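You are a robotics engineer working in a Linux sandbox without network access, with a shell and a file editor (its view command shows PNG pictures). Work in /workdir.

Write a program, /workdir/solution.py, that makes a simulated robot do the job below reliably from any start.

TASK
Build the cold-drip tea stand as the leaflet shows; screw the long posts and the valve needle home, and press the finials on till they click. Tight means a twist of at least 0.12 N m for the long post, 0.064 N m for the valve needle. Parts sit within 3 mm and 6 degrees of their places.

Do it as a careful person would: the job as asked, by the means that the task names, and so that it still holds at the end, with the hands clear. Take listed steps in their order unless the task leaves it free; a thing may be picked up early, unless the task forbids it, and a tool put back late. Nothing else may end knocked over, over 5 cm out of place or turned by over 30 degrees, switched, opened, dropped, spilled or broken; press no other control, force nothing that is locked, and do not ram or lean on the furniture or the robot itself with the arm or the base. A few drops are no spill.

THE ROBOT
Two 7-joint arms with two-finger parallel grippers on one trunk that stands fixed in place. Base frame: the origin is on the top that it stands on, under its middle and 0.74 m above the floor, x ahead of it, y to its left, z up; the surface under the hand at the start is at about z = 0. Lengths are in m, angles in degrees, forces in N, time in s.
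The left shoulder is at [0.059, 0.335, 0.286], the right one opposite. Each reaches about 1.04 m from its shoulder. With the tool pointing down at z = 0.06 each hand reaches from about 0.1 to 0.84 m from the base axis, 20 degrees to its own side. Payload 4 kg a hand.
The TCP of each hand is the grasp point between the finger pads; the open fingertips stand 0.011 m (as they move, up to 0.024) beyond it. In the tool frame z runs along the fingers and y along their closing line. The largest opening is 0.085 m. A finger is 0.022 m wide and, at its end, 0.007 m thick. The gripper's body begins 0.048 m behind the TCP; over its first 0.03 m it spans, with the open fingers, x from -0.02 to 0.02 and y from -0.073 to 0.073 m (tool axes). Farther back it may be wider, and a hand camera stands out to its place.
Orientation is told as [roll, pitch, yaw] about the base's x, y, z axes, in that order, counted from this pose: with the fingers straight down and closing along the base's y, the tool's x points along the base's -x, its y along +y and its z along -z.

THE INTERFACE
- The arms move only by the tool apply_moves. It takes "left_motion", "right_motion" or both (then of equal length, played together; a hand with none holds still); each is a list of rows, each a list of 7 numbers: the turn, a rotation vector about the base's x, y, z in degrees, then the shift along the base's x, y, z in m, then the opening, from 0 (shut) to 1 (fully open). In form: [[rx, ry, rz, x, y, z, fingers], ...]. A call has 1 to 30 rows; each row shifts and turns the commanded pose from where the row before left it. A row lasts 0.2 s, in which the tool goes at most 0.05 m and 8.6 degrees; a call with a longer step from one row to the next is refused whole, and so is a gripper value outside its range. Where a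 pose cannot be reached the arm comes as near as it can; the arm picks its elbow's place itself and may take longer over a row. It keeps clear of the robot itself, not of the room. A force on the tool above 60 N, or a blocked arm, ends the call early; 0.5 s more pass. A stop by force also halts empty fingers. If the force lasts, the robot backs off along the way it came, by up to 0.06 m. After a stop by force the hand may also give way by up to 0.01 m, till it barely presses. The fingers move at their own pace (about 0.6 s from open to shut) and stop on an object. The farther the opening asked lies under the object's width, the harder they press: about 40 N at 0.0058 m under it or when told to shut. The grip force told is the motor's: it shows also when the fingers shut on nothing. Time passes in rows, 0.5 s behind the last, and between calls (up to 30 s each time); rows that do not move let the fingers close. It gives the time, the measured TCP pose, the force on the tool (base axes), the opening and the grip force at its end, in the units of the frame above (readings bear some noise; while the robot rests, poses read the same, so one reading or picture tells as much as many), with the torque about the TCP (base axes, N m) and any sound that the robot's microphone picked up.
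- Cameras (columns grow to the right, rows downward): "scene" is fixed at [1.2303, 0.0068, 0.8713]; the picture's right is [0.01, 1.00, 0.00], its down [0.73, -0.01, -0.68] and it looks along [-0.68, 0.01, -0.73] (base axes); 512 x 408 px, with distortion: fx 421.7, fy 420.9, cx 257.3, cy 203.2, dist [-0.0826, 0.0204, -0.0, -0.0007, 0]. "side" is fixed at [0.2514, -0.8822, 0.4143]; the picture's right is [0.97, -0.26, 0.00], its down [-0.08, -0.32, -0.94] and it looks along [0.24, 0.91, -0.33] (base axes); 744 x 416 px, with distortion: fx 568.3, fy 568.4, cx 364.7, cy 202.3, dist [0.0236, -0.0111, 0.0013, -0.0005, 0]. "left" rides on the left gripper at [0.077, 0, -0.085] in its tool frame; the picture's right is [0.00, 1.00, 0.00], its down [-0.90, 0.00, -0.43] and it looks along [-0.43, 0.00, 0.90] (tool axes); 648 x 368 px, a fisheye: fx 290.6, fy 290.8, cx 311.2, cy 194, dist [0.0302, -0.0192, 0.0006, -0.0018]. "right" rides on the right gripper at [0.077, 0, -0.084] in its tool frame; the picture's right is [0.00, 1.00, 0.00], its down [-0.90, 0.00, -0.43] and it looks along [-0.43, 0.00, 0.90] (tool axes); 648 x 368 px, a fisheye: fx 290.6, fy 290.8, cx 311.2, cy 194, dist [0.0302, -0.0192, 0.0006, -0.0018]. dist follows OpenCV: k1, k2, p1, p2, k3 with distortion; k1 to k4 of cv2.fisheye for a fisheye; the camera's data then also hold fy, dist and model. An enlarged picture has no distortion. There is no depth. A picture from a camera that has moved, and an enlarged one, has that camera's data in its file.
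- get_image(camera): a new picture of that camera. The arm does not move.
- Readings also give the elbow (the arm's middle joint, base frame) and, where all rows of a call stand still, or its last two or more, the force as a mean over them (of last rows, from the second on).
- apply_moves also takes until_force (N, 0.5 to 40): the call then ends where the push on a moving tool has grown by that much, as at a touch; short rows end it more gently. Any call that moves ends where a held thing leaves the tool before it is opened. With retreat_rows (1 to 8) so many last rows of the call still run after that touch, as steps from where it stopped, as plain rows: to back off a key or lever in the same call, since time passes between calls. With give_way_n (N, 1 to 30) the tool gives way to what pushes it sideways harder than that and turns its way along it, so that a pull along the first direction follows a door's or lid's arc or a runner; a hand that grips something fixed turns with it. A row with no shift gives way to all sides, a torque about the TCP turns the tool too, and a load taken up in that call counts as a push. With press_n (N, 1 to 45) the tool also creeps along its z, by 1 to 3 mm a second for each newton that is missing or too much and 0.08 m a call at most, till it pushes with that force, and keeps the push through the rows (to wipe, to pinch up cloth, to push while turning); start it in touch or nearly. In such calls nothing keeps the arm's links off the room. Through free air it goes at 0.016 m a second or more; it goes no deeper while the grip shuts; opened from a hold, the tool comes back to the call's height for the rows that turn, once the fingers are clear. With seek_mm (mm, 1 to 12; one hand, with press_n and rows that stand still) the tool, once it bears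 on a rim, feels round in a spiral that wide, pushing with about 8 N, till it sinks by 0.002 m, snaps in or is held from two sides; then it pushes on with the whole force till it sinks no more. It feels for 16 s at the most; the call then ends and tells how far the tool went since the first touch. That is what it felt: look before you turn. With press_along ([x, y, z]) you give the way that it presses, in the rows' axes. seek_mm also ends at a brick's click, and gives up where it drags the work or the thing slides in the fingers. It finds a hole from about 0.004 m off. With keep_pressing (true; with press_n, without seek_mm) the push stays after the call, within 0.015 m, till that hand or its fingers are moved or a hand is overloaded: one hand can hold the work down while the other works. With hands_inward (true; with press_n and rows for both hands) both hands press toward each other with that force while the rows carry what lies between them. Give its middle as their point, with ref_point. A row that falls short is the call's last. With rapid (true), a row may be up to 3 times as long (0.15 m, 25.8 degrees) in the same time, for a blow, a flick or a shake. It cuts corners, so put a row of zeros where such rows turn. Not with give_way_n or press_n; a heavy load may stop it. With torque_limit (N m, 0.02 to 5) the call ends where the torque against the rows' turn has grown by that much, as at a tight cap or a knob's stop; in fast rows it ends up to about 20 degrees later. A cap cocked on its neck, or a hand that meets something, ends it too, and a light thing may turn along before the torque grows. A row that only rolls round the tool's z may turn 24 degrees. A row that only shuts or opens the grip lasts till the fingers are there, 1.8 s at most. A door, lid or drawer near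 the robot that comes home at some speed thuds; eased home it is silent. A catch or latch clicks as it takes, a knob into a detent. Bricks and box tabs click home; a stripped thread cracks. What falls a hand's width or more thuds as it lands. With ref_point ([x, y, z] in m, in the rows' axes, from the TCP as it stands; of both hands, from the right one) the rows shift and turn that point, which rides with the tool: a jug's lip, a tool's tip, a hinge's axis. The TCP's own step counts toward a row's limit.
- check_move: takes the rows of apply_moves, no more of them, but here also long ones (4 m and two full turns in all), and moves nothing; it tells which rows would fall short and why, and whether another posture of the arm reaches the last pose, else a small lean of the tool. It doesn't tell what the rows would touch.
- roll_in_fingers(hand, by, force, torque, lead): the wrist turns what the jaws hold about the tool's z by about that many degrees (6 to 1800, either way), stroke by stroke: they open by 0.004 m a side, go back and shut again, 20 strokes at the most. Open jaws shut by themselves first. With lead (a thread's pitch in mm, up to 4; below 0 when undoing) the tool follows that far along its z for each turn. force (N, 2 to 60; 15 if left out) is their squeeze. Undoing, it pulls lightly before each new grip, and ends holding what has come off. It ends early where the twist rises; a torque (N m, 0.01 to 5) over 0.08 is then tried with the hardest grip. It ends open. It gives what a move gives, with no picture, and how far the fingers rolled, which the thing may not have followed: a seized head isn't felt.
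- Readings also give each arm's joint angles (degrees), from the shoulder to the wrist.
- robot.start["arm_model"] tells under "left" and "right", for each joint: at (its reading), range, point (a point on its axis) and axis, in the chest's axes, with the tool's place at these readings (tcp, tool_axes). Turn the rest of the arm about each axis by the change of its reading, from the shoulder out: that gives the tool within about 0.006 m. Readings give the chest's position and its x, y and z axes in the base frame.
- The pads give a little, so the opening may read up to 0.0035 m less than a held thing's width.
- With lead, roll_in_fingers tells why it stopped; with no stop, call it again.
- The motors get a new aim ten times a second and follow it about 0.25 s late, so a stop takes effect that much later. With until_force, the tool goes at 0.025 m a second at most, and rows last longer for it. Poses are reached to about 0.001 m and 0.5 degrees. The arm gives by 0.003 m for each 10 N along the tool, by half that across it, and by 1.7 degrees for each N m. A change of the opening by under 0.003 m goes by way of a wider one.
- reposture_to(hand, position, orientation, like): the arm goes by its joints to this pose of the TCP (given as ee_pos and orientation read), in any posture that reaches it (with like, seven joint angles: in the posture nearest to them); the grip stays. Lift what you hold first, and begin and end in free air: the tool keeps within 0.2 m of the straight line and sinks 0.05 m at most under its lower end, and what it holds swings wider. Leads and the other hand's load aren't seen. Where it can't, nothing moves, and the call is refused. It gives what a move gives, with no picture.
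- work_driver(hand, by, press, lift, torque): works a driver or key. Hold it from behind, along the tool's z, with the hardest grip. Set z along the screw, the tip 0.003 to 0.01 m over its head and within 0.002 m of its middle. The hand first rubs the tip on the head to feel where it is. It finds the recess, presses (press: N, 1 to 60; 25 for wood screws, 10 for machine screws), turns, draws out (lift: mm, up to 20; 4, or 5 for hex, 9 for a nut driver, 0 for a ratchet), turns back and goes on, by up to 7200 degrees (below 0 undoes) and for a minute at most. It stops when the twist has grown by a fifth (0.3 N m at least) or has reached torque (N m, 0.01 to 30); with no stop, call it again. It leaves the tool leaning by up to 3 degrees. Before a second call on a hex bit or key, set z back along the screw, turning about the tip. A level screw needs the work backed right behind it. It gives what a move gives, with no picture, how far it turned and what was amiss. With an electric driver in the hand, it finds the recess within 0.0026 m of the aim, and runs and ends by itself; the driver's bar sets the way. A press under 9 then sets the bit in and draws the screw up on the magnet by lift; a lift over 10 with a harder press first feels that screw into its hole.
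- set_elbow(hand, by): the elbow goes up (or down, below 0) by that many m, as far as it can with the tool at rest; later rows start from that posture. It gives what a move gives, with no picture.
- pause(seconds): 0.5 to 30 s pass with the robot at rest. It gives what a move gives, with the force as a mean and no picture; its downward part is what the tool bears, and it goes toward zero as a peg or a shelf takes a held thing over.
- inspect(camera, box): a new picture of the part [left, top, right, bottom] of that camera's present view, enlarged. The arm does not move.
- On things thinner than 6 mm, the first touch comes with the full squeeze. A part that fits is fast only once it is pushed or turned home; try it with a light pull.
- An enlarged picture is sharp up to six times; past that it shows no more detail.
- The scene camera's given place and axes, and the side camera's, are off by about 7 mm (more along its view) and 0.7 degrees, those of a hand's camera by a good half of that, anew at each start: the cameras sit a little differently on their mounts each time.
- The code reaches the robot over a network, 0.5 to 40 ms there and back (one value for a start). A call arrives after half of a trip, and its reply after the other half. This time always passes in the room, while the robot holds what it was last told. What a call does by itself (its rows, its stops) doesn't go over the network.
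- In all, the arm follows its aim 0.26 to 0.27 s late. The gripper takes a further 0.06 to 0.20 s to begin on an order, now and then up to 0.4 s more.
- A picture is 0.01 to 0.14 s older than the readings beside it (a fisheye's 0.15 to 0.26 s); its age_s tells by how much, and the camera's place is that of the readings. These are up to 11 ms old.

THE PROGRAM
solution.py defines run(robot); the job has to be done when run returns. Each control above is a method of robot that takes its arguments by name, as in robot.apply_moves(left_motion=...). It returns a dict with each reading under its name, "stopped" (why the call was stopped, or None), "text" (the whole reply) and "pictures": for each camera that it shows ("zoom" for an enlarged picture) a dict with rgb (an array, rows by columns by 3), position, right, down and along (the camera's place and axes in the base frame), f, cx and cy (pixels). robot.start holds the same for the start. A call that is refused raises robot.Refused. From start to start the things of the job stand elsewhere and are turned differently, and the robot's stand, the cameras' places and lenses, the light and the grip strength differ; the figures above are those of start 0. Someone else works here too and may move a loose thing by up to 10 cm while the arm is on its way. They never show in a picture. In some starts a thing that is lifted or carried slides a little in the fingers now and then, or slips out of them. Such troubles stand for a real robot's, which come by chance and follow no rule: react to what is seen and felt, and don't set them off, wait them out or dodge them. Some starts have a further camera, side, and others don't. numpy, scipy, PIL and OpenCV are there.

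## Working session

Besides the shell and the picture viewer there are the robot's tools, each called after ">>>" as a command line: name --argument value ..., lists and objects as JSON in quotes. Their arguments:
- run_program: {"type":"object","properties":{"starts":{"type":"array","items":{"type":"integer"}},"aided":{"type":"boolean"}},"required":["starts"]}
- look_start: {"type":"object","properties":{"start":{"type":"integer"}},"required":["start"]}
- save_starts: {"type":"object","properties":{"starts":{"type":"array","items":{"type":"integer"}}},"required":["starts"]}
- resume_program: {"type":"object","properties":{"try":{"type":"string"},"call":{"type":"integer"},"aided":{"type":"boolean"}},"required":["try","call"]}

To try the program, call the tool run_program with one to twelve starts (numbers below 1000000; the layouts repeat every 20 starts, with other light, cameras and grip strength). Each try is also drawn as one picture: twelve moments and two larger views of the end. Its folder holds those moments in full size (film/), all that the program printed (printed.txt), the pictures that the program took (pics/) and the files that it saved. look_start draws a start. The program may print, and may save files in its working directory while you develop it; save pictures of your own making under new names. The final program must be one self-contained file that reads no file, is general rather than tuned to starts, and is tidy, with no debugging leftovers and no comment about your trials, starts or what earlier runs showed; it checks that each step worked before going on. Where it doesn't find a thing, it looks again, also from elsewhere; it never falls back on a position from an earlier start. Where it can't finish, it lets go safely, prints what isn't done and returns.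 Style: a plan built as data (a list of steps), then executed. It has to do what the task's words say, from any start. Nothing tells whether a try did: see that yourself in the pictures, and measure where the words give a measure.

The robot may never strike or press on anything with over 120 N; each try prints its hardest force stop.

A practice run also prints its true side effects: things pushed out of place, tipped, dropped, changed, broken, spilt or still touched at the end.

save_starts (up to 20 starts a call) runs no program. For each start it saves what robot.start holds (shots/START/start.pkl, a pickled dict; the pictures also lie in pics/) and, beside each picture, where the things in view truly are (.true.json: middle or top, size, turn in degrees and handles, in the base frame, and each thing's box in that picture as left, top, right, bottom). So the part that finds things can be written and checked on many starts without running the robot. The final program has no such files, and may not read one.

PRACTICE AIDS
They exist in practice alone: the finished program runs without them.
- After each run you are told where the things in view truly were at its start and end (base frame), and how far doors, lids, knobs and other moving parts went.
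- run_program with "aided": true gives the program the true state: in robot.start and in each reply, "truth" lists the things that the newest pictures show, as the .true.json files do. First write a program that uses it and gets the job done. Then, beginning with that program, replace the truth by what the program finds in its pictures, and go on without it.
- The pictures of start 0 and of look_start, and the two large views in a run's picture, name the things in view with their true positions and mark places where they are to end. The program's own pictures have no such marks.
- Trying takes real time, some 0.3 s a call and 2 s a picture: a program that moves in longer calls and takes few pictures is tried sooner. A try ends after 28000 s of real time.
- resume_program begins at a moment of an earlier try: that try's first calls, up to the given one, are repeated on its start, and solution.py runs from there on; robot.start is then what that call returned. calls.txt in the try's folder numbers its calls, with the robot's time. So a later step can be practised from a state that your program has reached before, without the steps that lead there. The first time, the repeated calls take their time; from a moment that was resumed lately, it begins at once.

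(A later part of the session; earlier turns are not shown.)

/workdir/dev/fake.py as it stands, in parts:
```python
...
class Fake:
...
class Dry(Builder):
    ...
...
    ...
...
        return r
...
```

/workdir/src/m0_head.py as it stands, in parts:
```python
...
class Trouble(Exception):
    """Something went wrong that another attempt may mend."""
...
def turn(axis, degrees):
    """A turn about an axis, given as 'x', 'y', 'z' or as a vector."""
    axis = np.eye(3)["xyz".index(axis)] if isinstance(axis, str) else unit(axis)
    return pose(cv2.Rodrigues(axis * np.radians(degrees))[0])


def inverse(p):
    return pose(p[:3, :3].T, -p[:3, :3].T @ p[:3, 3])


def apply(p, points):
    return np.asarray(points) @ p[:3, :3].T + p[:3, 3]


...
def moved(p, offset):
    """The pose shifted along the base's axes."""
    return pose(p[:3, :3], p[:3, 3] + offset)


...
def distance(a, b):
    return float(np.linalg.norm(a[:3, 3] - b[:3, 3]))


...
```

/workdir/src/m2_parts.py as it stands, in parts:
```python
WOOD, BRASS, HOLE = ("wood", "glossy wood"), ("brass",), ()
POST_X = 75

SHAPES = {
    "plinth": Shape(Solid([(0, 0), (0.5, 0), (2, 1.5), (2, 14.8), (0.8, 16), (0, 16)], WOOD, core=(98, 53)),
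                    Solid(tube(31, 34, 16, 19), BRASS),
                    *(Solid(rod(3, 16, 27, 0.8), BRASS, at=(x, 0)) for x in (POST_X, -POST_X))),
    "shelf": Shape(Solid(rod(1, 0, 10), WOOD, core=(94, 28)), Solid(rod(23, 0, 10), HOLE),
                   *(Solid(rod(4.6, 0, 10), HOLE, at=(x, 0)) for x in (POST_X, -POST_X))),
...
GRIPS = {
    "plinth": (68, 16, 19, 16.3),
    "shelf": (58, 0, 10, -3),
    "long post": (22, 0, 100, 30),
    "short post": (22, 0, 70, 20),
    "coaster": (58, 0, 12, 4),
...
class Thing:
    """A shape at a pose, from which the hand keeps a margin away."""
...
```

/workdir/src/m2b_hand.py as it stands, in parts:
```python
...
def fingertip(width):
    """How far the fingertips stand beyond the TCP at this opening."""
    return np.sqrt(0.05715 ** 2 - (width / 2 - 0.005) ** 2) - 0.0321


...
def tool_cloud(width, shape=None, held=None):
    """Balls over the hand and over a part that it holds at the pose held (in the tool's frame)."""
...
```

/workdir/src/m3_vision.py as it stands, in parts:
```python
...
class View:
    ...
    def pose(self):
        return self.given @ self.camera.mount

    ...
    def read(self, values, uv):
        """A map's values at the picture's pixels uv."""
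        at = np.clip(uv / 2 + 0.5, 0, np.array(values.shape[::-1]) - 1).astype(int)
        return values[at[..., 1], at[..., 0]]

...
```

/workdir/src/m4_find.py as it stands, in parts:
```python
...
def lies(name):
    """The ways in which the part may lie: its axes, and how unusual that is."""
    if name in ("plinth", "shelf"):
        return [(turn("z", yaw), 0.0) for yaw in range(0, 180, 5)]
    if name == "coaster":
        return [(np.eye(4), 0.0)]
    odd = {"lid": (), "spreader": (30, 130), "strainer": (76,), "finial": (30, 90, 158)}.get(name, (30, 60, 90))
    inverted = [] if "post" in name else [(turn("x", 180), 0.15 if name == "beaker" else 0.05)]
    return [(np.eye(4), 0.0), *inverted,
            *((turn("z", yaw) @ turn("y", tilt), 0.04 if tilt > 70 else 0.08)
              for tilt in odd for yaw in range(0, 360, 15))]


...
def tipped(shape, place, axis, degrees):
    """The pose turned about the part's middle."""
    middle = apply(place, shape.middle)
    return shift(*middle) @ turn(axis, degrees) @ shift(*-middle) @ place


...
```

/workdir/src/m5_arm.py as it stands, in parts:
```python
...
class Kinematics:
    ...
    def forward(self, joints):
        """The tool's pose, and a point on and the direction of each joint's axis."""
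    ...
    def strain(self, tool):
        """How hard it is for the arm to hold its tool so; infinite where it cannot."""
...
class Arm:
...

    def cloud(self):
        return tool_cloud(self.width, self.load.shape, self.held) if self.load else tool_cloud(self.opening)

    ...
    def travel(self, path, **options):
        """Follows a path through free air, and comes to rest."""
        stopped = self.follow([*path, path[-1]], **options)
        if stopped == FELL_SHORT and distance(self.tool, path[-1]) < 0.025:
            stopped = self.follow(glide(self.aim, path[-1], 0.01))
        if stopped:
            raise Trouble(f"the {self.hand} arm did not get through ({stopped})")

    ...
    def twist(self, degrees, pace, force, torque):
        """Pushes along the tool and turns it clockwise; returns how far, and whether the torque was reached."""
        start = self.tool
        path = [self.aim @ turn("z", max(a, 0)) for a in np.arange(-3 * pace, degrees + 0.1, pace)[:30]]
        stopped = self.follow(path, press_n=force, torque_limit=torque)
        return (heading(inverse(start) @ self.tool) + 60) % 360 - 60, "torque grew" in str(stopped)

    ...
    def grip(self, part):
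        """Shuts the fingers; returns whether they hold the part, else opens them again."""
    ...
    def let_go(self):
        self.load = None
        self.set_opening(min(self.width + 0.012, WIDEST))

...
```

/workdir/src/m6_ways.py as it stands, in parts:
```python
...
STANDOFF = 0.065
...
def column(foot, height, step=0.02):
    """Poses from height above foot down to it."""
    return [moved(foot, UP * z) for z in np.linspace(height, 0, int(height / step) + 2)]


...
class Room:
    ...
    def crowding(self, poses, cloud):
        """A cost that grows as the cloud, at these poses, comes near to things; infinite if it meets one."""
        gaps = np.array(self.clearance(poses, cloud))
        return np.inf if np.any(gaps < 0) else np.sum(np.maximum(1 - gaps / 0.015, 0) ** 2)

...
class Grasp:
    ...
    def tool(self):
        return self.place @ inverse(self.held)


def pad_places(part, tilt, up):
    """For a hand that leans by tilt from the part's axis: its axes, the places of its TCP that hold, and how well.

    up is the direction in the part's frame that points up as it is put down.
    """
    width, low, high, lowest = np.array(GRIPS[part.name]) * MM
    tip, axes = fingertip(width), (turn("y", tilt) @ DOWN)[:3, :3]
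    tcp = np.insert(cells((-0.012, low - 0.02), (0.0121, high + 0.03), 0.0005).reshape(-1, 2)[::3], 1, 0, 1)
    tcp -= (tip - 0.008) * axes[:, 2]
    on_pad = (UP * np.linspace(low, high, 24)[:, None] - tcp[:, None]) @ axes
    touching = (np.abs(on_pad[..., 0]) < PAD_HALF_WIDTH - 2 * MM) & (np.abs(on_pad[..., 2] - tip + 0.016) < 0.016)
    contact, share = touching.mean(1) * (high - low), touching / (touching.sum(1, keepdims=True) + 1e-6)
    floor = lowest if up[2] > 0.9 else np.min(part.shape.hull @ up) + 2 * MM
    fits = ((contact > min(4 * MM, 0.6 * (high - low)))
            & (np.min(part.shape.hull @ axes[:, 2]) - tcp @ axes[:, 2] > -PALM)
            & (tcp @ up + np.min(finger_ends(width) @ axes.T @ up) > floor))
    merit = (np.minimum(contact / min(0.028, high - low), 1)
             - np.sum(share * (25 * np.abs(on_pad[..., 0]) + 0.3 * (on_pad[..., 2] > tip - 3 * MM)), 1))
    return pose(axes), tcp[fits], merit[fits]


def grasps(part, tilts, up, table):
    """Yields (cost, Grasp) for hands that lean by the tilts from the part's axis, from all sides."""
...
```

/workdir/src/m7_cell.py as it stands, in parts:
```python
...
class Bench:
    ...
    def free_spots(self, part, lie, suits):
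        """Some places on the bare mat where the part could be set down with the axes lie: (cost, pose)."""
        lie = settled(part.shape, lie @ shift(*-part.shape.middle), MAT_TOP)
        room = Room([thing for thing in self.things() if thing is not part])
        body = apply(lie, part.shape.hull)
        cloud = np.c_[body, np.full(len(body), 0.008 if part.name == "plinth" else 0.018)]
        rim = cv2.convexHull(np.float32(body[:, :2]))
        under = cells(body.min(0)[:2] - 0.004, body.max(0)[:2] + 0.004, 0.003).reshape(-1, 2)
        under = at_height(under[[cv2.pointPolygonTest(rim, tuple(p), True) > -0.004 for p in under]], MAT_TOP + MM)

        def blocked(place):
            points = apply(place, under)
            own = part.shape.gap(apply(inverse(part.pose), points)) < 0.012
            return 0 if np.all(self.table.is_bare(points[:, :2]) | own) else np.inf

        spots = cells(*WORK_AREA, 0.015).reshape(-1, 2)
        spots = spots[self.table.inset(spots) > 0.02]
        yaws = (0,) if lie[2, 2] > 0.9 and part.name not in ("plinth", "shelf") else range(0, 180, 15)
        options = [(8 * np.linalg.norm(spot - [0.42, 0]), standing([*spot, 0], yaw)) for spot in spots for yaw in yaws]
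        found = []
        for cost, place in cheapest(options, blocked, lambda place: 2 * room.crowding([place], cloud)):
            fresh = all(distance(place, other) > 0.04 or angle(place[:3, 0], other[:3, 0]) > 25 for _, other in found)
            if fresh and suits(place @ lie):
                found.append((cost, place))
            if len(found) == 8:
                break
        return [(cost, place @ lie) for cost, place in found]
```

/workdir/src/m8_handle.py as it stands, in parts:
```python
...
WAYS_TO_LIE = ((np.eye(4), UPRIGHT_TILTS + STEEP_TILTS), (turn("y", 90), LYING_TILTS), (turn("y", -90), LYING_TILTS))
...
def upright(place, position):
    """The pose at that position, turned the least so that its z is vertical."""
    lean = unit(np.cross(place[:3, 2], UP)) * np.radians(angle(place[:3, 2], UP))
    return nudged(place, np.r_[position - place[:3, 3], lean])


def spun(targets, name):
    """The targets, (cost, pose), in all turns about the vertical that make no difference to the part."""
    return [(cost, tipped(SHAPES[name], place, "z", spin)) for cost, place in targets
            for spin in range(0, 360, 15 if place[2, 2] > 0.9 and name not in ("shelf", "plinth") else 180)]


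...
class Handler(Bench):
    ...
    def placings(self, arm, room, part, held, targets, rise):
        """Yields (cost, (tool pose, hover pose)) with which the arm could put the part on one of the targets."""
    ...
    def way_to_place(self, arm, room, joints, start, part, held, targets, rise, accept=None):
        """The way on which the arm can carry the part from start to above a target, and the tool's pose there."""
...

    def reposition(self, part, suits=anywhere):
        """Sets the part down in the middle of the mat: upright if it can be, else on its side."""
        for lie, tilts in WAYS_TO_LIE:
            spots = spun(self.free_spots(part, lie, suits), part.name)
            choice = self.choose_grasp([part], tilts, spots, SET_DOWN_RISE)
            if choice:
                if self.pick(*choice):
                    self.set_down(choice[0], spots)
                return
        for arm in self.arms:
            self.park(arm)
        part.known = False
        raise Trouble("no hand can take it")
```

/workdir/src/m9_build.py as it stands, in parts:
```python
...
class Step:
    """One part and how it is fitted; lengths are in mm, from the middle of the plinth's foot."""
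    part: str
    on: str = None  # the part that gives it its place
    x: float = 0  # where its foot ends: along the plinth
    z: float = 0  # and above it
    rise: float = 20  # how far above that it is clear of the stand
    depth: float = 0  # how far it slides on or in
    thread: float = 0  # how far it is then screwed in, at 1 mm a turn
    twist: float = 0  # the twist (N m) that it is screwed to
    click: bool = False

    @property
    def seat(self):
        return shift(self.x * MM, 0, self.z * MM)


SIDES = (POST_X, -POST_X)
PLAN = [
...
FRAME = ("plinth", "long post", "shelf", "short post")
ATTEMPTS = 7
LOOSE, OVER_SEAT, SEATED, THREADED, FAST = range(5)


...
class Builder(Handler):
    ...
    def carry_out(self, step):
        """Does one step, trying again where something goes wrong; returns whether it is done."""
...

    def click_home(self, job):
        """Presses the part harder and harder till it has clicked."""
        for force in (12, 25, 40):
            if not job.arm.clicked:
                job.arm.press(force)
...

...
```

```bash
        job.stage = FAST if job.arm.clicked else OVER_SEAT
        if job.stage < FAST:
            job.arm.rise_to(job.arm.tool[2, 3] + job.step.rise * MM)
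            raise Trouble("it does not click")

    def check_fit(self, job):
        """Takes the hand away and looks whether the part sits in its place; where in doubt, from more sides."""
        arm, part, shape = job.arm, job.part, job.part.shape
        if arm.load:
            arm.let_go()
        part.pose, part.score = upright(part.pose, self.seats(job.step)[0][1][:3, 3]), 1.0
        top = apply(part.pose, UP * shape.height)
        arm.rise_to(top[2] + 0.07)
        views = self.views(arm, top, 0.11, [(0.16, 0)], arm.azimuth) or [arm.look(top, 0.11)]
        seat = self.measure_seat(job, views[0], part.pose)
        start, screens = upright(part.pose, seat[:3, 3]), [(t.shape, t.pose) for t in self.built]

        def sits(place):
            return distance(place, seat) < 3 * MM and angle(place[:3, 2], UP) < 6

        place, quality = fit_pose(shape, views, start, [2, 2, 1, 3, 3, 1], screens=screens)
        if job.stage < SEATED or quality < 0.25 or not sits(place):
            views += self.views(arm, top, 0.11, [(0.2, 70), (0.2, -70)], arm.azimuth)
            raised = moved(start, UP * max(job.step.depth, 3) * MM / 2)
            starts = [start, moved(start, UP * job.step.depth * MM),
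                      *(tipped(shape, raised, axis, lean) for axis in "xy" for lean in (12, -12))]
            fits = [fit_pose(shape, views, s, [3, 3, 3, 6, 6, 2], screens=screens) for s in starts]
            place, quality = max(fits, key=lambda fit: fit[1] + 0.15 * sits(fit[0]))
        seen = quality > (0.25 if sits(place) else 0.45)
        if job.stage >= THREADED or (sits(place) if seen else job.stage == SEATED):
            part.pose = upright(place, [*place[:2, 3], seat[2, 3]]) if seen and sits(place) else start
            return
        job.stage, part.pose, part.known = LOOSE, place, True
        if not seen:
            part.lose()
        raise Trouble("it does not sit right" if seen else "it is not in its place")


def run(robot):
    builder = Builder(robot)
    for number, step in enumerate(PLAN):
        if not builder.carry_out(step):
            print("Not done:", ", ".join(each.part for each in PLAN[number:]))
            break
    else:
        print("The stand is built.")
    builder.finish()
E
python3 - <<'P'
t=open('/workdir/dev/fake.py').read()
a=t.index('    def apply_moves'); b=t.index('    def check_move')
t=t[:a]+'''    def apply_moves(s,left_motion=None,right_motion=None,until_force=None,rapid=False,press_n=None,torque_limit=None,**kw):
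        h='left' if left_motion else 'right'; rows=left_motion or right_motion; assert len(rows)<=30
        for r in rows:
            assert np.linalg.norm(r[3:6])<=.05 and np.linalg.norm(r[:3])<=(25.8 if rapid else 8.6),r
            nxt=nudged(s.cmd[h],np.r_[r[3:6],np.radians(r[:3])])
            if until_force and 0<-r[5]<0.0021 and r is rows[-2 if len(rows)>1 else -1] and r[6]==0: return s.reply('touch')
            if torque_limit:
                if s.turned>1200 and abs(r[2])>1: s.stops+=1; s.turned*=s.stops%2; return s.reply('the torque grew')
                s.turned+=-r[2]; s.q7.append(np.degrees(s.q[h][6]))
            s.cmd[h]=nxt; s.t+=max(.2,np.linalg.norm(r[3:6])/.025 if until_force else 0)
            for _ in range(4): s.q[h]=np.clip(s.q[h]+s.K[h].step(s.q[h],s.cmd[h])[0],*np.radians(s.start["arm_model"][h]["range"]).T)
            s.w[h]=max(r[6]*.085,s.part if r[6]==0 else 0)
        s.t+=.5
        r=s.reply(); r['heard']='snap'
        if press_n: s.cmd[h]=moved(s.cmd[h],-UP*.0006*press_n)
        return r
'''+t[b:]
t=t.replace("s.part=0;","s.part=0; s.turned=0; s.stops=0; s.q7=[];")
a=t.index('    def roll_in_fingers'); b=t.index('    def reposture_to'); t=t[:a]+t[b:]
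a=t.index('    def get_bearings'); b=t.index('VERB=')
t=t[:a]+'''    def get_bearings(s,names):
        for arm in s.arms: arm.rise_to(.37)
        n=len(s.overview(0)); d=SC[s.i]
        T=Table.__new__(Table); T.__dict__.update(d['table']); T.things=[Thing("table", np.eye(4), margin=0.0), Thing("mat", T.mat, Shape(Solid(rod(1, -20, MAT_TOP / MM), ("mat",), core=T.half / MM)), margin=0.0)]
        s.table=T; s.leaflet=Thing('leaflet',d['leaflet'],margin=6*MM)
        P=[p for k,p in d['parts'] if k=='plinth'][0]
        s.log.append(f'views {n}')
        for arm in s.arms: s.calibrate_on(arm,Thing('plinth',P),FAR_STATIONS)
        s.loose=[Thing(k,p) for k,p in d['parts']]
        for t in s.loose:
            t.known=t.tilt<6 and t.name!='finial'
            if t.name=='needle': s.fixtures.append(Thing("holder", standing(t.pose[:3, 3])))
            if s.spin is not None and 80<t.tilt<100 or s.spin is not None and t.tilt==76: t.pose=tipped(t.shape,t.pose,'z',s.spin)
    def calibrate_on(s,arm,plinth,stations):
        n=len(s.views(arm, plinth.pose[:3, 3], 0.14, stations, heading(arm.home @ DOWN))); s.log[-1]+=f' c{n}'; return n>1
    def confirm(s,arm,part): arm.look(0,0); s.robot.part=part.width; return True
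    def search(s,views,*a,**k):
        if len(views)<3: s.log.append(f'(study {len(views)})')
        class S:
            def find(_,*a,**k): return s.studying.pose,.9
        return S()
    def study(s,part): s.studying=part; super().study(part)
    def measure_load(s,arm,view): pass
    def measure_seat(s,job,view,place): return moved(s.built[0].pose@job.step.seat,UP*job.step.thread*MM*(job.stage<FAST))
    def take_stock(s,*a): raise RuntimeError('stock')
    def take_hold(s,arm,part,grasp):
        c=min(s.room(arm,without=part).clearance(column(grasp.tool,STANDOFF),tool_cloud(grasp.opening)),default=.02)
        r=super().take_hold(arm,part,grasp)
        s.log.append(f"{part.name[:5]}:{arm.hand[0].upper()}{grasp.tilt or ''}"+('' if grasp.opening-part.width>.012 or grasp.opening==WIDEST else 'n')+('' if r else '?'))
        if VERB: print(part.name,arm.hand,grasp.tilt,'held',(grasp.held[:3,3]*1000).round(1),'clear',round(c*1000,1),np.degrees(arm.joints).round())
        return r
    def sweep(s,arm,part):
        r=super().sweep(arm,part)
        if r[2]<208: s.log.append(f'(span {r[2]})')
        return r
    def set_down(s,arm,targets):
        part=arm.load; super().set_down(arm,targets); s.log.append(f'(down T{part.tilt:.0f})')
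def fit_pose(shape,views,start,*a,**k): return start,1.0
'''+t[b:]
t=t.replace("rep {R.rep} cpu","rep {R.rep} q7 {min(R.q7,default=0):.0f}..{max(R.q7,default=0):.0f} cpu")
open('/workdir/dev/fake.py','w').write(t)
P
export OMP_NUM_THREADS=1 OPENBLAS_NUM_THREADS=1; (timeout 550 python3 dev/fake.py 0 11 15 19 1 7 > /tmp/f1.txt 2>&1 &) ; timeout 550 python3 dev/fake.py 2 3 4 5 6 8 > /tmp/f2.txt 2>&1; sleep 20; cat /tmp/f1.txt /tmp/f2.txt
```

```text
0 views 6 c3 c3 c3 c3 long :L long :L coast:L20 (down T0) coast:L beake:L shelf:L dripp:L strai:L20 sprea:L short:L short:L shelf:R finia:L finia:L tank:L needl:L-20 needl:L lid:L | robot 709s calls 313 pics 76 rep 0 q7 -82..102 cpu 26s
2 views 6 c3 c3 c3 c3 long :L long :L coast:L30 (down T0) coast:L beake:L-10 shelf:L dripp:L strai:L sprea:L10 short:L short:L shelf:R finia:L finia:L-10 tank:L needl:L20 needl:L lid:R30 | robot 747s calls 323 pics 79 rep 3 q7 -103..86 cpu 38s
3 views 6 c3 c3 c3 c3 long :L long :L coast:L beake:L shelf:L dripp:L-30 strai:L sprea:L short:L short:R shelf:R finia:L finia:R-10 tank:L30 needl:L20 needl:L lid:L10 | robot 724s calls 312 pics 77 rep 4 q7 -111..87 cpu 22s
4 views 6 c3 c3 c3 c3 long :L long :L coast:L beake:L shelf:L dripp:L10 strai:L sprea:L short:R short:L-90 (down T90) short:L60 (down T0) short:L shelf:R finia:L finia:L tank:L-20 needl:L-20 needl:L lid:R20 | robot 827s calls 346 pics 87 rep 5 q7 -103..103 cpu 33s
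5 views 6 c3 c3 c3 c3 long :L long :L coast:L beake:R shelf:R dripp:L10 strai:L30 sprea:L short:L short:L shelf:L finia:L finia:L tank:L needl:L20 needl:L lid:L20 | robot 690s calls 309 pics 77 rep 3 q7 -107..88 cpu 23s
6 views 6 c3 c3 c3 c3 long :L long :L coast:L beake:L shelf:L dripp:L strai:L sprea:L short:L-90 (down T90) short:L60 (down T0) short:L short:L-90 (down T90) short:R-60 (down T0) short:L shelf:L finia:L finia:L tank:L-90 (down T90) tank:R50 (down T0) tank:L needl:L20 needl:L lid:R30 | robot 940s calls 399 pics 107 rep 5 q7 -97..85 cpu 46s
long post: the right arm finds no way home
8 views 6 c3 c3 c3 c3 long :R long :L coast:L beake:L shelf:R dripp:L strai:L sprea:L-10 short:L short:L-10 shelf:R finia:R finia:L-30 tank:L needl:L lid:L | robot 710s calls 313 pics 72 rep 4 q7 -175..78 cpu 22s
```

```bash
cd /workdir && sleep 100; cat /tmp/f1.txt; ps aux | grep fake | head -3; export OMP_NUM_THREADS=1 OPENBLAS_NUM_THREADS=1; V=1 timeout 100 python3 dev/fake.py 8 2>&1 | head -8
```

```text
0 views 6 c3 c3 c3 c3 long :L long :L coast:L20 (down T0) coast:L beake:L shelf:L dripp:L strai:L20 sprea:L short:L short:L shelf:R finia:L finia:L tank:L needl:L-20 needl:L lid:L | robot 709s calls 313 pics 76 rep 0 q7 -82..102 cpu 26s
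finial: no grasp suits it
finial: no grasp suits it
finial: there is no way to its place
finial: there is no place to set it down
finial: there is no place to set it down
finial: there is no place to set it down
finial: there is no place to set it down
right hand: there is no place to set it down
11 views 6 c3 c3 c3 c3 long :L long :L coast:L beake:R-20 shelf:R dripp:L strai:L sprea:L60 (down T0) sprea:L short:L short:L10 shelf:L finia:R-135n (down T90) finia:R-135 (down T90) finia:R-135 (down T90) finia:R-135 (down T90) finia:R-135 (down T90) finia:R-135 (down T90) finia:R-135 (down T90) finia:R-135 (down T90) finia:R-135 (down T90) finia:R-135 (down T90) finia:R-135 (down T90) finia:R-135 (down T90) finia:R-135 (down T90) finia:R-135 (down T90) finia:R-135 (down T90) finia:R-135 (down T90) finia:R-135 (down T90) finia:R-135 (down T90) finia:R-135 (down T90) finia:R-135n FAILED finial | robot 1156s calls 486 pics 158 rep 5 q7 -105..88 cpu 235s
agent     5032  0.0  0.0   7696  3196 ?        S    19:41   0:00 timeout 550 python3 dev/fake.py 0 11 15 19 1 7
agent     5167  0.0  0.0   4320  2664 ?        S    19:48   0:00 grep fake
long post right 0 held [ 0.   0.  91.2] clear 21.8 [  9.  23.  -6. 124.   4.  33. -63.]
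long post: the right arm finds no way home
long post left 0 held [ 0.   0.  91.2] clear 22.8 [ 51.  52. -14.  66.  12.  64. -80.]
coaster left 0 held [-0.5  0.  23.8] clear 9.2 [ 25.  58.   4.  64.  -4.  58. -98.]
beaker left 0 held [ 0.   0.  55.6] clear 20.0 [  33.   63.   12.   46.  -11.   72. -133.]
shelf right 0 held [ 0.   0.  17.3] clear 9.8 [  22.   45.    5.   93.   -6.   42. -104.]
dripper left 0 held [-0.5  0.  47.6] clear 38.8 [  9.  29.   1. 126.  -1.  25. -27.]
strainer left 0 held [ 0.   0.  59.6] clear 19.2 [-12.  34.   4. 110.  -4.  36.  -8.]
```

```bash
cd /workdir && pkill -f dev/fake.py; cat > dev/why3.py <<'E'
exec(open('/workdir/dev/fake.py').read().split("if __name__")[0])
i,name=int(sys.argv[1]),sys.argv[2]
R=Fake(i); b=Dry(R,i); b.carry_out(PLAN[0])
part=[t for t in b.loose if t.name==name][0]
for lie in (90,):
  spots=b.free_spots(part,turn('y',lie),anywhere)
  for c,place in spots[:3]:
    part.pose=place; print('lying at',part.middle,place[:3,2])
    T=spun(b.free_spots(part,np.eye(4),anywhere),name)
    for arm in b.arms:
      room=b.room(arm,without=part)
      for tilt in STEEP_TILTS:
        G=[g for c,g in grasps(part,(tilt,),UP,b.table)]
        if not G: print(arm.hand,tilt,'no grasp', len(pad_places(part,tilt,UP)[1])); continue
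        A=[g for g in G if arm.model.strain(g.tool)+arm.model.strain(moved(g.tool,UP*STANDOFF))<np.inf]
        B=[g for g in A if room.crowding(column(g.tool,STANDOFF),tool_cloud(g.opening))<np.inf]
        B2=[g for g in B if min(part.shape.gap(apply(inverse(part.pose) @ p, tool_cloud(g.opening)[:, :3])).min() for p in column(g.tool,STANDOFF))>=0]
        P=list(b.placings(arm,room,part,G[0].held,T,.04))
        S=[1 for c,p in T if arm.model.strain(p@inverse(G[0].held))<np.inf]
        low=min(apply(T[0][1]@inverse(G[0].held),tool_cloud(part.width)[:,:3])[:,2]-tool_cloud(part.width)[:,3])
        print(arm.hand,tilt,'grasps',len(G),'reach',len(A),'free',len(B),len(B2),'placings',len(P),'reachable',len(S),'low',round(low*1000,1),(G[0].held[:3,3]*1000).round(1))
E
export OMP_NUM_THREADS=1 OPENBLAS_NUM_THREADS=1; timeout 300 python3 dev/why3.py 11 finial
```

```text
lying at [ 0.345 -0.01   0.021] [0.866 0.5   0.   ]
left 40 no grasp 44
left -40 no grasp 44
left 50 grasps 2 reach 2 free 2 2 placings 92 reachable 131 low 12.4 [-9.7  0.  30.1]
left -50 grasps 2 reach 2 free 2 2 placings 23 reachable 131 low 12.4 [ 9.7  0.  30.1]
left 60 grasps 2 reach 2 free 2 2 placings 17 reachable 107 low 12.3 [-12.4   0.   27.3]
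left -60 grasps 2 reach 2 free 2 2 placings 0 reachable 107 low -7.1 [12.4  0.  27.3]
left 70 grasps 2 reach 2 free 2 2 placings 0 reachable 97 low -5.5 [-14.4   0.   24.1]
left -70 grasps 2 reach 2 free 2 2 placings 0 reachable 97 low -29.5 [14.4  0.  24.1]
right 40 no grasp 44
right -40 no grasp 44
right 50 grasps 2 reach 2 free 2 2 placings 50 reachable 130 low 12.4 [-9.7  0.  30.1]
right -50 grasps 2 reach 2 free 2 2 placings 9 reachable 130 low 12.4 [ 9.7  0.  30.1]
right 60 grasps 2 reach 2 free 2 2 placings 3 reachable 114 low 12.3 [-12.4   0.   27.3]
right -60 grasps 2 reach 2 free 2 2 placings 0 reachable 114 low -7.1 [12.4  0.  27.3]
right 70 grasps 2 reach 2 free 2 2 placings 0 reachable 100 low -5.5 [-14.4   0.   24.1]
right -70 grasps 2 reach 2 free 2 2 placings 0 reachable 100 low -29.5 [14.4  0.  24.1]
lying at [ 0.345 -0.01   0.021] [0.5   0.866 0.   ]
left 40 no grasp 44
left -40 no grasp 44
left 50 grasps 2 reach 2 free 2 2 placings 92 reachable 131 low 12.4 [-9.7  0.  30.1]
left -50 grasps 2 reach 2 free 2 2 placings 23 reachable 131 low 12.4 [ 9.7  0.  30.1]
left 60 grasps 2 reach 2 free 2 2 placings 17 reachable 107 low 12.3 [-12.4   0.   27.3]
left -60 grasps 2 reach 2 free 2 2 placings 0 reachable 107 low -7.1 [12.4  0.  27.3]
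left 70 grasps 2 reach 2 free 2 2 placings 0 reachable 97 low -5.5 [-14.4   0.   24.1]
left -70 grasps 2 reach 2 free 2 2 placings 0 reachable 97 low -29.5 [14.4  0.  24.1]
right 40 no grasp 44
right -40 no grasp 44
right 50 grasps 2 reach 2 free 2 2 placings 50 reachable 130 low 12.4 [-9.7  0.  30.1]
right -50 grasps 2 reach 2 free 2 2 placings 9 reachable 130 low 12.4 [ 9.7  0.  30.1]
right 60 grasps 2 reach 2 free 2 2 placings 3 reachable 114 low 12.3 [-12.4   0.   27.3]
right -60 grasps 2 reach 2 free 2 2 placings 0 reachable 114 low -7.1 [12.4  0.  27.3]
right 70 grasps 2 reach 2 free 2 2 placings 0 reachable 100 low -5.5 [-14.4   0.   24.1]
right -70 grasps 2 reach 2 free 2 2 placings 0 reachable 100 low -29.5 [14.4  0.  24.1]
lying at [ 0.345 -0.01   0.021] [-0.5    0.866  0.   ]
left 40 no grasp 44
left -40 no grasp 44
left 50 grasps 2 reach 0 free 0 0 placings 92 reachable 131 low 12.4 [-9.7  0.  30.1]
left -50 grasps 2 reach 0 free 0 0 placings 23 reachable 131 low 12.4 [ 9.7  0.  30.1]
left 60 grasps 2 reach 0 free 0 0 placings 17 reachable 107 low 12.3 [-12.4   0.   27.3]
left -60 grasps 2 reach 0 free 0 0 placings 0 reachable 107 low -7.1 [12.4  0.  27.3]
left 70 grasps 2 reach 0 free 0 0 placings 0 reachable 97 low -5.5 [-14.4   0.   24.1]
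left -70 grasps 2 reach 0 free 0 0 placings 0 reachable 97 low -29.5 [14.4  0.  24.1]
right 40 no grasp 44
right -40 no grasp 44
right 50 grasps 2 reach 2 free 0 0 placings 50 reachable 130 low 12.4 [-9.7  0.  30.1]
right -50 grasps 2 reach 2 free 0 0 placings 9 reachable 130 low 12.4 [ 9.7  0.  30.1]
right 60 grasps 2 reach 2 free 0 0 placings 3 reachable 114 low 12.3 [-12.4   0.   27.3]
right -60 grasps 2 reach 2 free 2 2 placings 0 reachable 114 low -7.1 [12.4  0.  27.3]
right 70 grasps 2 reach 2 free 0 0 placings 0 reachable 100 low -5.5 [-14.4   0.   24.1]
right -70 grasps 2 reach 2 free 2 2 placings 0 reachable 100 low -29.5 [14.4  0.  24.1]
```

```bash
cd /workdir && cat > dev/why3.py <<'E'
exec(open('/workdir/dev/fake.py').read().split("if __name__")[0])
i,n=int(sys.argv[1]),int(sys.argv[2])
R=Fake(i); b=Dry(R,i)
for step in PLAN[:n]: assert b.carry_out(step)
name=PLAN[n].part
part=[t for t in b.loose if t.name==name][0]
b.study(part); b.reposition(part); b.study(part)
print('lying at',part.middle,part.pose[:3,2],'plinth',b.built[0].pose[:3,3])
spots=b.free_spots(part,np.eye(4),anywhere); print([(round(c,1),p[:2,3]) for c,p in spots])
T=spun(spots,name)
for arm in b.arms:
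      room=b.room(arm,without=part)
      for tilt in STEEP_TILTS:
        G=[g for c,g in grasps(part,(tilt,),UP,b.table)]
        if not G: print(arm.hand,tilt,'no grasp', len(pad_places(part,tilt,UP)[1])); continue
        A=[g for g in G if arm.model.strain(g.tool)+arm.model.strain(moved(g.tool,UP*STANDOFF))<np.inf]
        B=[g for g in A if room.crowding(column(g.tool,STANDOFF),tool_cloud(g.opening))<np.inf]
        P=list(b.placings(arm,room,part,G[0].held,T,.04))
        out=[]
        for g in B[:1]:
            above,down=moved(g.tool,UP*STANDOFF),column(g.tool,STANDOFF)
            route=b.room(arm).route(arm.model,arm.joints,arm.aim,above,tool_cloud(g.opening),down+down[::-1])
            out.append(route and np.degrees(route[1]).round())
            if route: out.append(bool(b.way_to_place(arm,room,route[1],above,part,g.held,T,.04)))
        print(arm.hand,tilt,'grasps',len(G),'reach',len(A),'free',len(B),'placings',len(P),out)
E
export OMP_NUM_THREADS=1 OPENBLAS_NUM_THREADS=1; timeout 300 python3 dev/why3.py 11 12
```

```text
lying at [ 0.375 -0.04   0.021] [-0.5    0.866  0.   ] plinth [0.484  0.053  0.0105]
[(np.float64(0.5), array([ 0.375, -0.04 ])), (np.float64(0.6), array([ 0.345, -0.01 ])), (np.float64(0.8), array([0.36 , 0.065])), (np.float64(0.8), array([0.33 , 0.035])), (np.float64(0.8), array([ 0.33 , -0.055])), (np.float64(0.9), array([0.39 , 0.095])), (np.float64(0.9), array([ 0.495, -0.085])), (np.float64(1.0), array([ 0.3 , -0.01]))]
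left 40 no grasp 44
left -40 no grasp 44
left 50 grasps 2 reach 0 free 0 placings 121 []
left -50 grasps 2 reach 0 free 0 placings 66 []
left 60 grasps 2 reach 0 free 0 placings 67 []
left -60 grasps 2 reach 0 free 0 placings 0 []
left 70 grasps 2 reach 0 free 0 placings 0 []
left -70 grasps 2 reach 0 free 0 placings 0 []
right 40 no grasp 44
right -40 no grasp 44
right 50 grasps 2 reach 2 free 0 placings 82 []
right -50 grasps 2 reach 2 free 0 placings 26 []
right 60 grasps 2 reach 2 free 0 placings 45 []
right -60 grasps 2 reach 2 free 0 placings 0 []
right 70 grasps 2 reach 2 free 0 placings 0 []
right -70 grasps 2 reach 2 free 0 placings 0 []
```

```bash
cd /workdir && python3 - <<'P'
def sub(path, old, new, count=1):
    t=open(path).read(); assert old in t, (path, old[:60]); open(path,'w').write(t.replace(old,new,count))
f='src/m6_ways.py'
sub(f,'''def pad_places(part, tilt, up):''','''@cache
def pad_places(name, tilt, up):''')
sub(f,'''    width, low, high, lowest = np.array(GRIPS[part.name]) * MM
    tip, axes = fingertip(width), (turn("y", tilt) @ DOWN)[:3, :3]
''','''    width, low, high, lowest = np.array(GRIPS[name]) * MM
    tip, axes, hull = fingertip(width), (turn("y", tilt) @ DOWN)[:3, :3], SHAPES[name].hull
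''')
sub(f,"np.min(part.shape.hull @ up)","np.min(hull @ up)")
sub(f,"np.min(part.shape.hull @ axes[:, 2])","np.min(hull @ axes[:, 2])")
sub(f,"pad_places(part, tilt, up)\n        for spin","pad_places(part.name, tilt, tuple(np.round(up, 3)))\n        for spin")
f='src/m7_cell.py'
sub(f,'''        yaws = (0,) if lie[2, 2] > 0.9 and part.name not in ("plinth", "shelf") else range(0, 180, 15)
''','''        yaws = range(0, 360 if lie[2, 2] < 0.9 else 180 if part.name in OBLONG else 1, 15)
''')
sub(f,"            if len(found) == 8:","            if len(found) == (8 if len(yaws) == 1 else 20):")
f='src/m2_parts.py'
sub(f,'''POST_X = 75
''','''POST_X = 75
OBLONG = ("plinth", "shelf")
''')
sub('src/m4_find.py','''    if name in ("plinth", "shelf"):''','''    if name in OBLONG:''')
f='src/m8_handle.py'
sub(f,'''    """The targets, (cost, pose), in all turns about the vertical that make no difference to the part."""
    return [(cost, tipped(SHAPES[name], place, "z", spin)) for cost, place in targets
            for spin in range(0, 360, 15 if place[2, 2] > 0.9 and name not in ("shelf", "plinth") else 180)]
''','''    """The targets, (cost, pose), in all turns about the vertical that make no difference to the part."""
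    return [(cost, place @ turn("z", spin)) for cost, place in targets
            for spin in range(0, 360, 360 if place[2, 2] < 0.9 else 180 if name in OBLONG else 15)]
''')
sub(f,'''    def reposition(self, part, suits=anywhere):
        """Sets the part down in the middle of the mat: upright if it can be, else on its side."""
        for lie, tilts in WAYS_TO_LIE:
            spots = spun(self.free_spots(part, lie, suits), part.name)
''','''    def reposition(self, part, suits=anywhere):
        """Sets the part down in the middle of the mat: upright, or else on its side, ready to be stood up."""
        room = self.room(self.arms[0], without=part)

        def can_be_raised(place):
            return any(min(arm.model.strain(grasp.tool) + arm.model.strain(moved(grasp.tool, UP * STANDOFF))
                           for arm in self.arms) < 3
                       and room.crowding(column(grasp.tool, STANDOFF), tool_cloud(grasp.opening) + [0, 0, 0, MM]) < 9
                       for _, grasp in grasps(Thing(part.name, place), (50, -50, 60), UP, self.table))

        for lie, tilts in WAYS_TO_LIE:
            spots = spun(self.free_spots(part, lie, suits if lie[2, 2] > 0.9 else can_be_raised), part.name)
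''')
P
export OMP_NUM_THREADS=1 OPENBLAS_NUM_THREADS=1; (timeout 400 python3 dev/fake.py 11 15 19 > /tmp/f1.txt 2>&1 &) ; timeout 400 python3 dev/fake.py 1 7 4 6 > /tmp/f2.txt 2>&1; sleep 5; cat /tmp/f1.txt /tmp/f2.txt
```

```text
1 views 6 c3 c3 c3 c3 long :L long :L coast:R beake:R shelf:R dripp:L10 strai:L sprea:L short:L short:L70 (down T0) short:L shelf:L finia:R60 (down T0) finia:L finia:R tank:L20 needl:L20 needl:L lid:L20 | robot 773s calls 333 pics 81 rep 0 q7 -106..88 cpu 48s
long post: the right arm did not get through (it fell short)
long post: the right arm did not get through (it fell short)
finial: the left arm did not get through (it fell short)
finial: the left arm did not get through (it fell short)
finial: the left arm did not get through (it fell short)
finial: the left arm did not get through (it fell short)
finial: the left arm did not get through (it fell short)
tank: the left arm finds no way home
tank: the left arm finds no way home
tank: the left arm finds no way home
tank: the left arm finds no way home
tank: the left arm finds no way home
tank: the left arm finds no way home
tank: the left arm finds no way home
left hand: the left arm finds no way home
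7 views 6 c3 c3 plint:L10 (down T0) c3 c3 long :R long :R long :R long :L coast:R beake:R shelf:R dripp:L strai:L10 sprea:L short:L short:L10 shelf:L finia:L finia:L FAILED tank | robot 658s calls 284 pics 72 rep 4 q7 -175..87 cpu 143s
4 views 6 c3 c3 c3 c3 long :L long :L coast:L beake:L shelf:L dripp:L10 strai:L sprea:L short:R short:L-90 (down T90) short:L60 (down T0) short:L shelf:R finia:L finia:L tank:L-20 needl:L-20 needl:L lid:R20 | robot 825s calls 346 pics 87 rep 5 q7 -103..103 cpu 36s
6 views 6 c3 c3 c3 c3 long :L long :L coast:L beake:L shelf:L dripp:L strai:L sprea:L short:L-90 (down T90) short:L60 (down T0) short:L short:L-90 (down T90) short:R-60 (down T0) short:L shelf:L finia:L finia:L tank:L-90 (down T90) tank:R60 (down T0) tank:L needl:L20 needl:L lid:R30 | robot 946s calls 400 pics 107 rep 5 q7 -98..87 cpu 56s
```

```bash
cd /workdir && cat /tmp/f1.txt; python3 - <<'P'
def sub(path, old, new, count=1):
    t=open(path).read(); assert old in t, (path, old[:60]); open(path,'w').write(t.replace(old,new,count))
sub('dev/fake.py',"        s.t+=.5\n","        s.t+=.5\n        if os.environ.get('Q'): print('   ',h,len(rows),'rapid' if rapid else '',torque_limit or '',np.degrees(s.q[h]).round(),(s.cmd[h][:3,3]*1000).round(),round(distance(s.cmd[h],s.K[h].forward(s.q[h])[0])*1000))\n")
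P
export OMP_NUM_THREADS=1 OPENBLAS_NUM_THREADS=1; Q=1 V=1 timeout 100 python3 dev/fake.py 7 > /tmp/q7.txt 2>&1; grep -n 'long post right' /tmp/q7.txt | head -1; awk '/long post right/{f=1} f' /tmp/q7.txt | grep -v ' 2   ' | head -32; grep -B14 -m1 'finial: the left' /tmp/q7.txt
```

```text
40:long post right 0 held [ 0.   0.  91.2] clear 30.4 [  71.   22.   24.  128.  -16.   33. -140.]
long post right 0 held [ 0.   0.  91.2] clear 30.4 [  71.   22.   24.  128.  -16.   33. -140.]
    right 8   [  76.   13.   29.  123.   -9.   46. -147.] [251. -81. 166.] 0
    right 15   [  56.   41.   30.   81.  -21.   63. -128.] [475.  14. 146.] 0
    right 4   [  55.   39.   30.   90.  -21.   58. -124.] [465. -25. 133.] 0
    right 2 rapid  [  58.   41.   34.   90.  -26.   57. -140.] [465. -25. 121.] 0
    right 30  0.17 [  73.   88.  117.   91.  -87.  117. -175.] [465. -25. 121.] 1
    right 5 rapid  [  73.   88.  117.   90.  -87.  117. -175.] [464. -24. 121.] 3
    right 9   [  73.   88.  117.   91.  -87.  117. -175.] [463. -24. 121.] 0
long post: the right arm did not get through (it fell short)
    right 11   [  73.   75.  116.   82.  -76.  117. -175.] [463. -24. 220.] 3
    right 30   [ 70.  40.  83. 100. -41.  78.  49.] [ 451. -176.  223.] 0
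    right 20   [ 56.  38.  42.  76. -25.  76. 152.] [504. -34. 225.] 0
    right 3   [ 61.  37.  40.  86. -25.  67. 156.] [465. -25. 186.] 0
    right 14   [ 59.  41.  38.  91. -28.  58. 159.] [465. -25. 121.] 0
long post right 0 held [ 0.   0.  91.2] clear 189.9 [ 59.  41.  38.  91. -28.  58. 159.]
    right 13 rapid  [   6.   91. -117.   88.   92.  117.  175.] [465. -25. 121.] 0
    right 21   [   6.   91. -117.   88.   92.  117.  149.] [465. -25. 121.] 0
long post: the right arm did not get through (it fell short)
    right 11   [   6.   78. -116.   80.   81.  117.  151.] [465. -25. 220.] 0
    right 3   [  11.   77. -114.   71.   85.  117.  156.] [484.  10. 225.] 0
    right 3   [   5.   81. -115.   83.   84.  115.  155.] [465. -25. 186.] 0
    right 15   [   4.   87. -111.   88.   88.  111.  154.] [465. -25. 121.] 0
long post right 0 held [ 0.   0.  91.2] clear 188.7 [   4.   87. -111.   88.   88.  111.  154.]
    right 13 rapid  [   6.   91. -117.   88.   92.  117.   52.] [465. -25. 121.] 0
    right 30  0.17 [   6.   91. -117.   88.   92.  117. -156.] [465. -25. 121.] 0
    right 11 rapid  [   6.   91. -117.   88.   92.  117.   52.] [465. -25. 121.] 0
    right 30  0.17 [   6.   91. -117.   88.   92.  117. -156.] [465. -25. 121.] 0
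    right 11 rapid  [   6.   91. -117.   88.   92.  117.   52.] [465. -25. 121.] 0
    right 30  0.17 [   6.   91. -117.   88.   92.  117. -156.] [465. -25. 121.] 0
    right 11 rapid  [   6.   91. -117.   88.   92.  117.   52.] [465. -25. 121.] 0
    right 30  0.17 [   6.   91. -117.   88.   92.  117. -156.] [465. -25. 121.] 0
    right 11 rapid  [   6.   91. -117.   88.   92.  117.   52.] [465. -25. 121.] 0
```

```bash
cd /workdir && pkill -f dev/fake.py; python3 - <<'P'
def sub(path, old, new, count=1):
    t=open(path).read(); assert old in t, (path, old[:60]); open(path,'w').write(t.replace(old,new,count))
sub('src/m5_arm.py','''    def cloud(self):''','''    @property
    def roll(self):
        """How far the wrist is rolled about the tool's z from the middle of its range, in degrees."""
        return np.degrees(self.joints[6]) * np.sign(self.model.axes[6] @ self.model.tool[:3, 2])

    def cloud(self):''')
f='src/m9_build.py'
t=open(f).read()
a=t.index('    def sweep('); b=t.index('    def click_home')
t=t[:a]+'''    def room_to_turn(self, arm, part, centred):
        """The least and the most degrees by which the hand can turn from the pose centred."""
        room, cloud = self.room(arm, without=part), tool_cloud(part.width + 0.012)

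        def free(degrees):
            return room.crowding([centred @ turn("z", degrees)], cloud) < np.inf

        return [max(itertools.takewhile(free, range(0, 300 * way, 8 * way)), key=abs, default=0) for way in (-1, 1)]

    def screw_home(self, job):
        """Turns the part stroke by stroke, pressing it down, till it stops twice in a row at the step's twist."""
        arm, step = job.arm, job.step
        foot = (arm.tool @ arm.held)[:3, 3]
        centred = upright(arm.tool @ DOWN, [*foot[:2], arm.tool[2, 3]]) @ DOWN
        least, most = self.room_to_turn(arm, job.part, centred)
        job.stage, at, stopped, limit = THREADED, 0, False, job.turned + (step.thread + 2) * 360
        while job.turned < limit:
            middle = at - arm.roll
            low, high = max(least, middle - WRIST_RANGE), min(most, middle + WRIST_RANGE)
            span = min(high - low, STROKE)
            if span < 40:
                raise Trouble("there is no room to turn it")
            first = np.clip(middle - span / 2, low, high - span)
            arm.let_go()
            turns = np.linspace(at, first, int(abs(at - first) / 22) + 2)[1:]
            arm.travel([centred @ turn("z", degrees) for degrees in turns], rapid=True)
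            if not arm.grip(job.part):
                raise Trouble("the fingers did not close on it")
            force = np.clip(10 + 8 * (job.turned / 360 - step.thread - 0.5), 10, 24)
            degrees, tight = arm.twist(span, 3 if stopped else 8, force, step.twist)
            at, job.turned = first + degrees, job.turned + degrees
            if tight and stopped and degrees < 30:
                if job.turned < 360:
                    raise Trouble("it jams")
                job.stage = FAST
                return
            stopped = tight
        raise Trouble("it does not get tight")

'''+t[b:]
t=t.replace("ATTEMPTS = 7\n","ATTEMPTS = 7\nSTROKE, WRIST_RANGE = 208, 140\n")
open(f,'w').write(t)
sub('dev/fake.py','''    def sweep(s,arm,part):
        r=super().sweep(arm,part)
        if r[2]<208: s.log.append(f'(span {r[2]})')''','''    def room_to_turn(s,*a):
        r=super().room_to_turn(*a)
        if r!=[-296,296]: s.log.append(f'(span {r})')''')
P
export OMP_NUM_THREADS=1 OPENBLAS_NUM_THREADS=1; (timeout 300 python3 -X faulthandler -c "
import faulthandler,sys; faulthandler.dump_traceback_later(100,repeat=True); sys.argv=['x','11']; __name__='__main__'; exec(open('dev/fake.py').read())" > /tmp/f1.txt 2>&1 &) ; timeout 300 python3 dev/fake.py 7 8 9 10 12 13 > /tmp/f2.txt 2>&1; sleep 5; cat /tmp/f1.txt /tmp/f2.txt | cut -c1-400
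```

```text
Timeout (0:01:40)!
Thread 0x00007f51766bb780 (most recent call first):
  File "/workdir/src/m0_head.py", line 63 in nudged
  File "/workdir/src/m6_ways.py", line 40 in ways
  File "/workdir/src/m6_ways.py", line 78 in route
  File "/workdir/src/m8_handle.py", line 84 in choose_grasp
  File "/workdir/src/m8_handle.py", line 196 in reposition
  File "/workdir/src/m9_build.py", line 155 in fetch
  File "/workdir/src/m9_build.py", line 126 in fit
  File "/workdir/src/m9_build.py", line 75 in carry_out
  File "<string>", line 86 in <module>
  File "<string>", line 2 in <module>
Timeout (0:01:40)!
Thread 0x00007f51766bb780 (most recent call first):
  File "/workdir/src/m6_ways.py", line 94 in passes
  File "/workdir/src/m6_ways.py", line 84 in route
  File "/workdir/src/m8_handle.py", line 84 in choose_grasp
  File "/workdir/src/m8_handle.py", line 196 in reposition
  File "/workdir/src/m9_build.py", line 155 in fetch
  File "/workdir/src/m9_build.py", line 126 in fit
  File "/workdir/src/m9_build.py", line 75 in carry_out
  File "<string>", line 86 in <module>
  File "<string>", line 2 in <module>
finial: the left arm did not get through (it fell short)
finial: the left arm did not get through (it fell short)
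finial: the left arm did not get through (it fell short)
finial: the left arm did not get through (it fell short)
finial: the left arm did not get through (it fell short)
7 views 6 c3 c3 plint:L10 (down T0) c3 c3 long :R long :R coast:R beake:R shelf:R dripp:L strai:L10 sprea:L short:L short:L10 shelf:L finia:L finia:L tank:L needl:L20 needl:R lid:L30 | robot 748s calls 329 pics 82 rep 2 q7 -100..103 cpu 29s
8 views 6 c3 c3 c3 c3 long :R long :R coast:L beake:L shelf:R dripp:L strai:L sprea:L-10 short:L short:L-10 shelf:R finia:R finia:L-30 tank:L needl:L lid:L | robot 697s calls 305 pics 72 rep 4 q7 -107..102 cpu 19s
9 views 6 c3 c3 c3 c3 long :L long :L coast:L-40 (down T0) coast:L beake:R shelf:R dripp:L strai:L sprea:L10 short:L10 short:L-90 (down T90) short:L70 (down T0) short:L shelf:L finia:L finia:L tank:L needl:L-20 needl:L lid:L20 | robot 812s calls 351 pics 89 rep 3 q7 -107..97 cpu 58s
10 views 6 c3 c3 c3 c3 long :L long :L coast:L beake:R shelf:R dripp:L strai:R sprea:L short:L short:L-90 (down T90) short:L70 (down T0) short:L shelf:L finia:L30 finia:R tank:L needl:L10 needl:L lid:L10 | robot 773s calls 338 pics 84 rep 3 q7 -102..97 cpu 64s
12 views 6 c3 c3 c3 c3 long :L long :R coast:L beake:R shelf:R dripp:L-10 strai:L sprea:L short:L short:R shelf:R finia:R finia:R tank:L needl:L lid:L-10 | robot 688s calls 303 pics 72 rep 4 q7 -102..97 cpu 16s
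13 views 6 c3 c3 c3 c3 long :L long :L coast:R beake:L-20 shelf:L dripp:L-20 strai:L-30 sprea:L-30 short:L short:L shelf:R finia:L finia:R tank:L10 needl:L20 needl:L lid:L | robot 737s calls 315 pics 77 rep 4 q7 -102..97 cpu 21s
```

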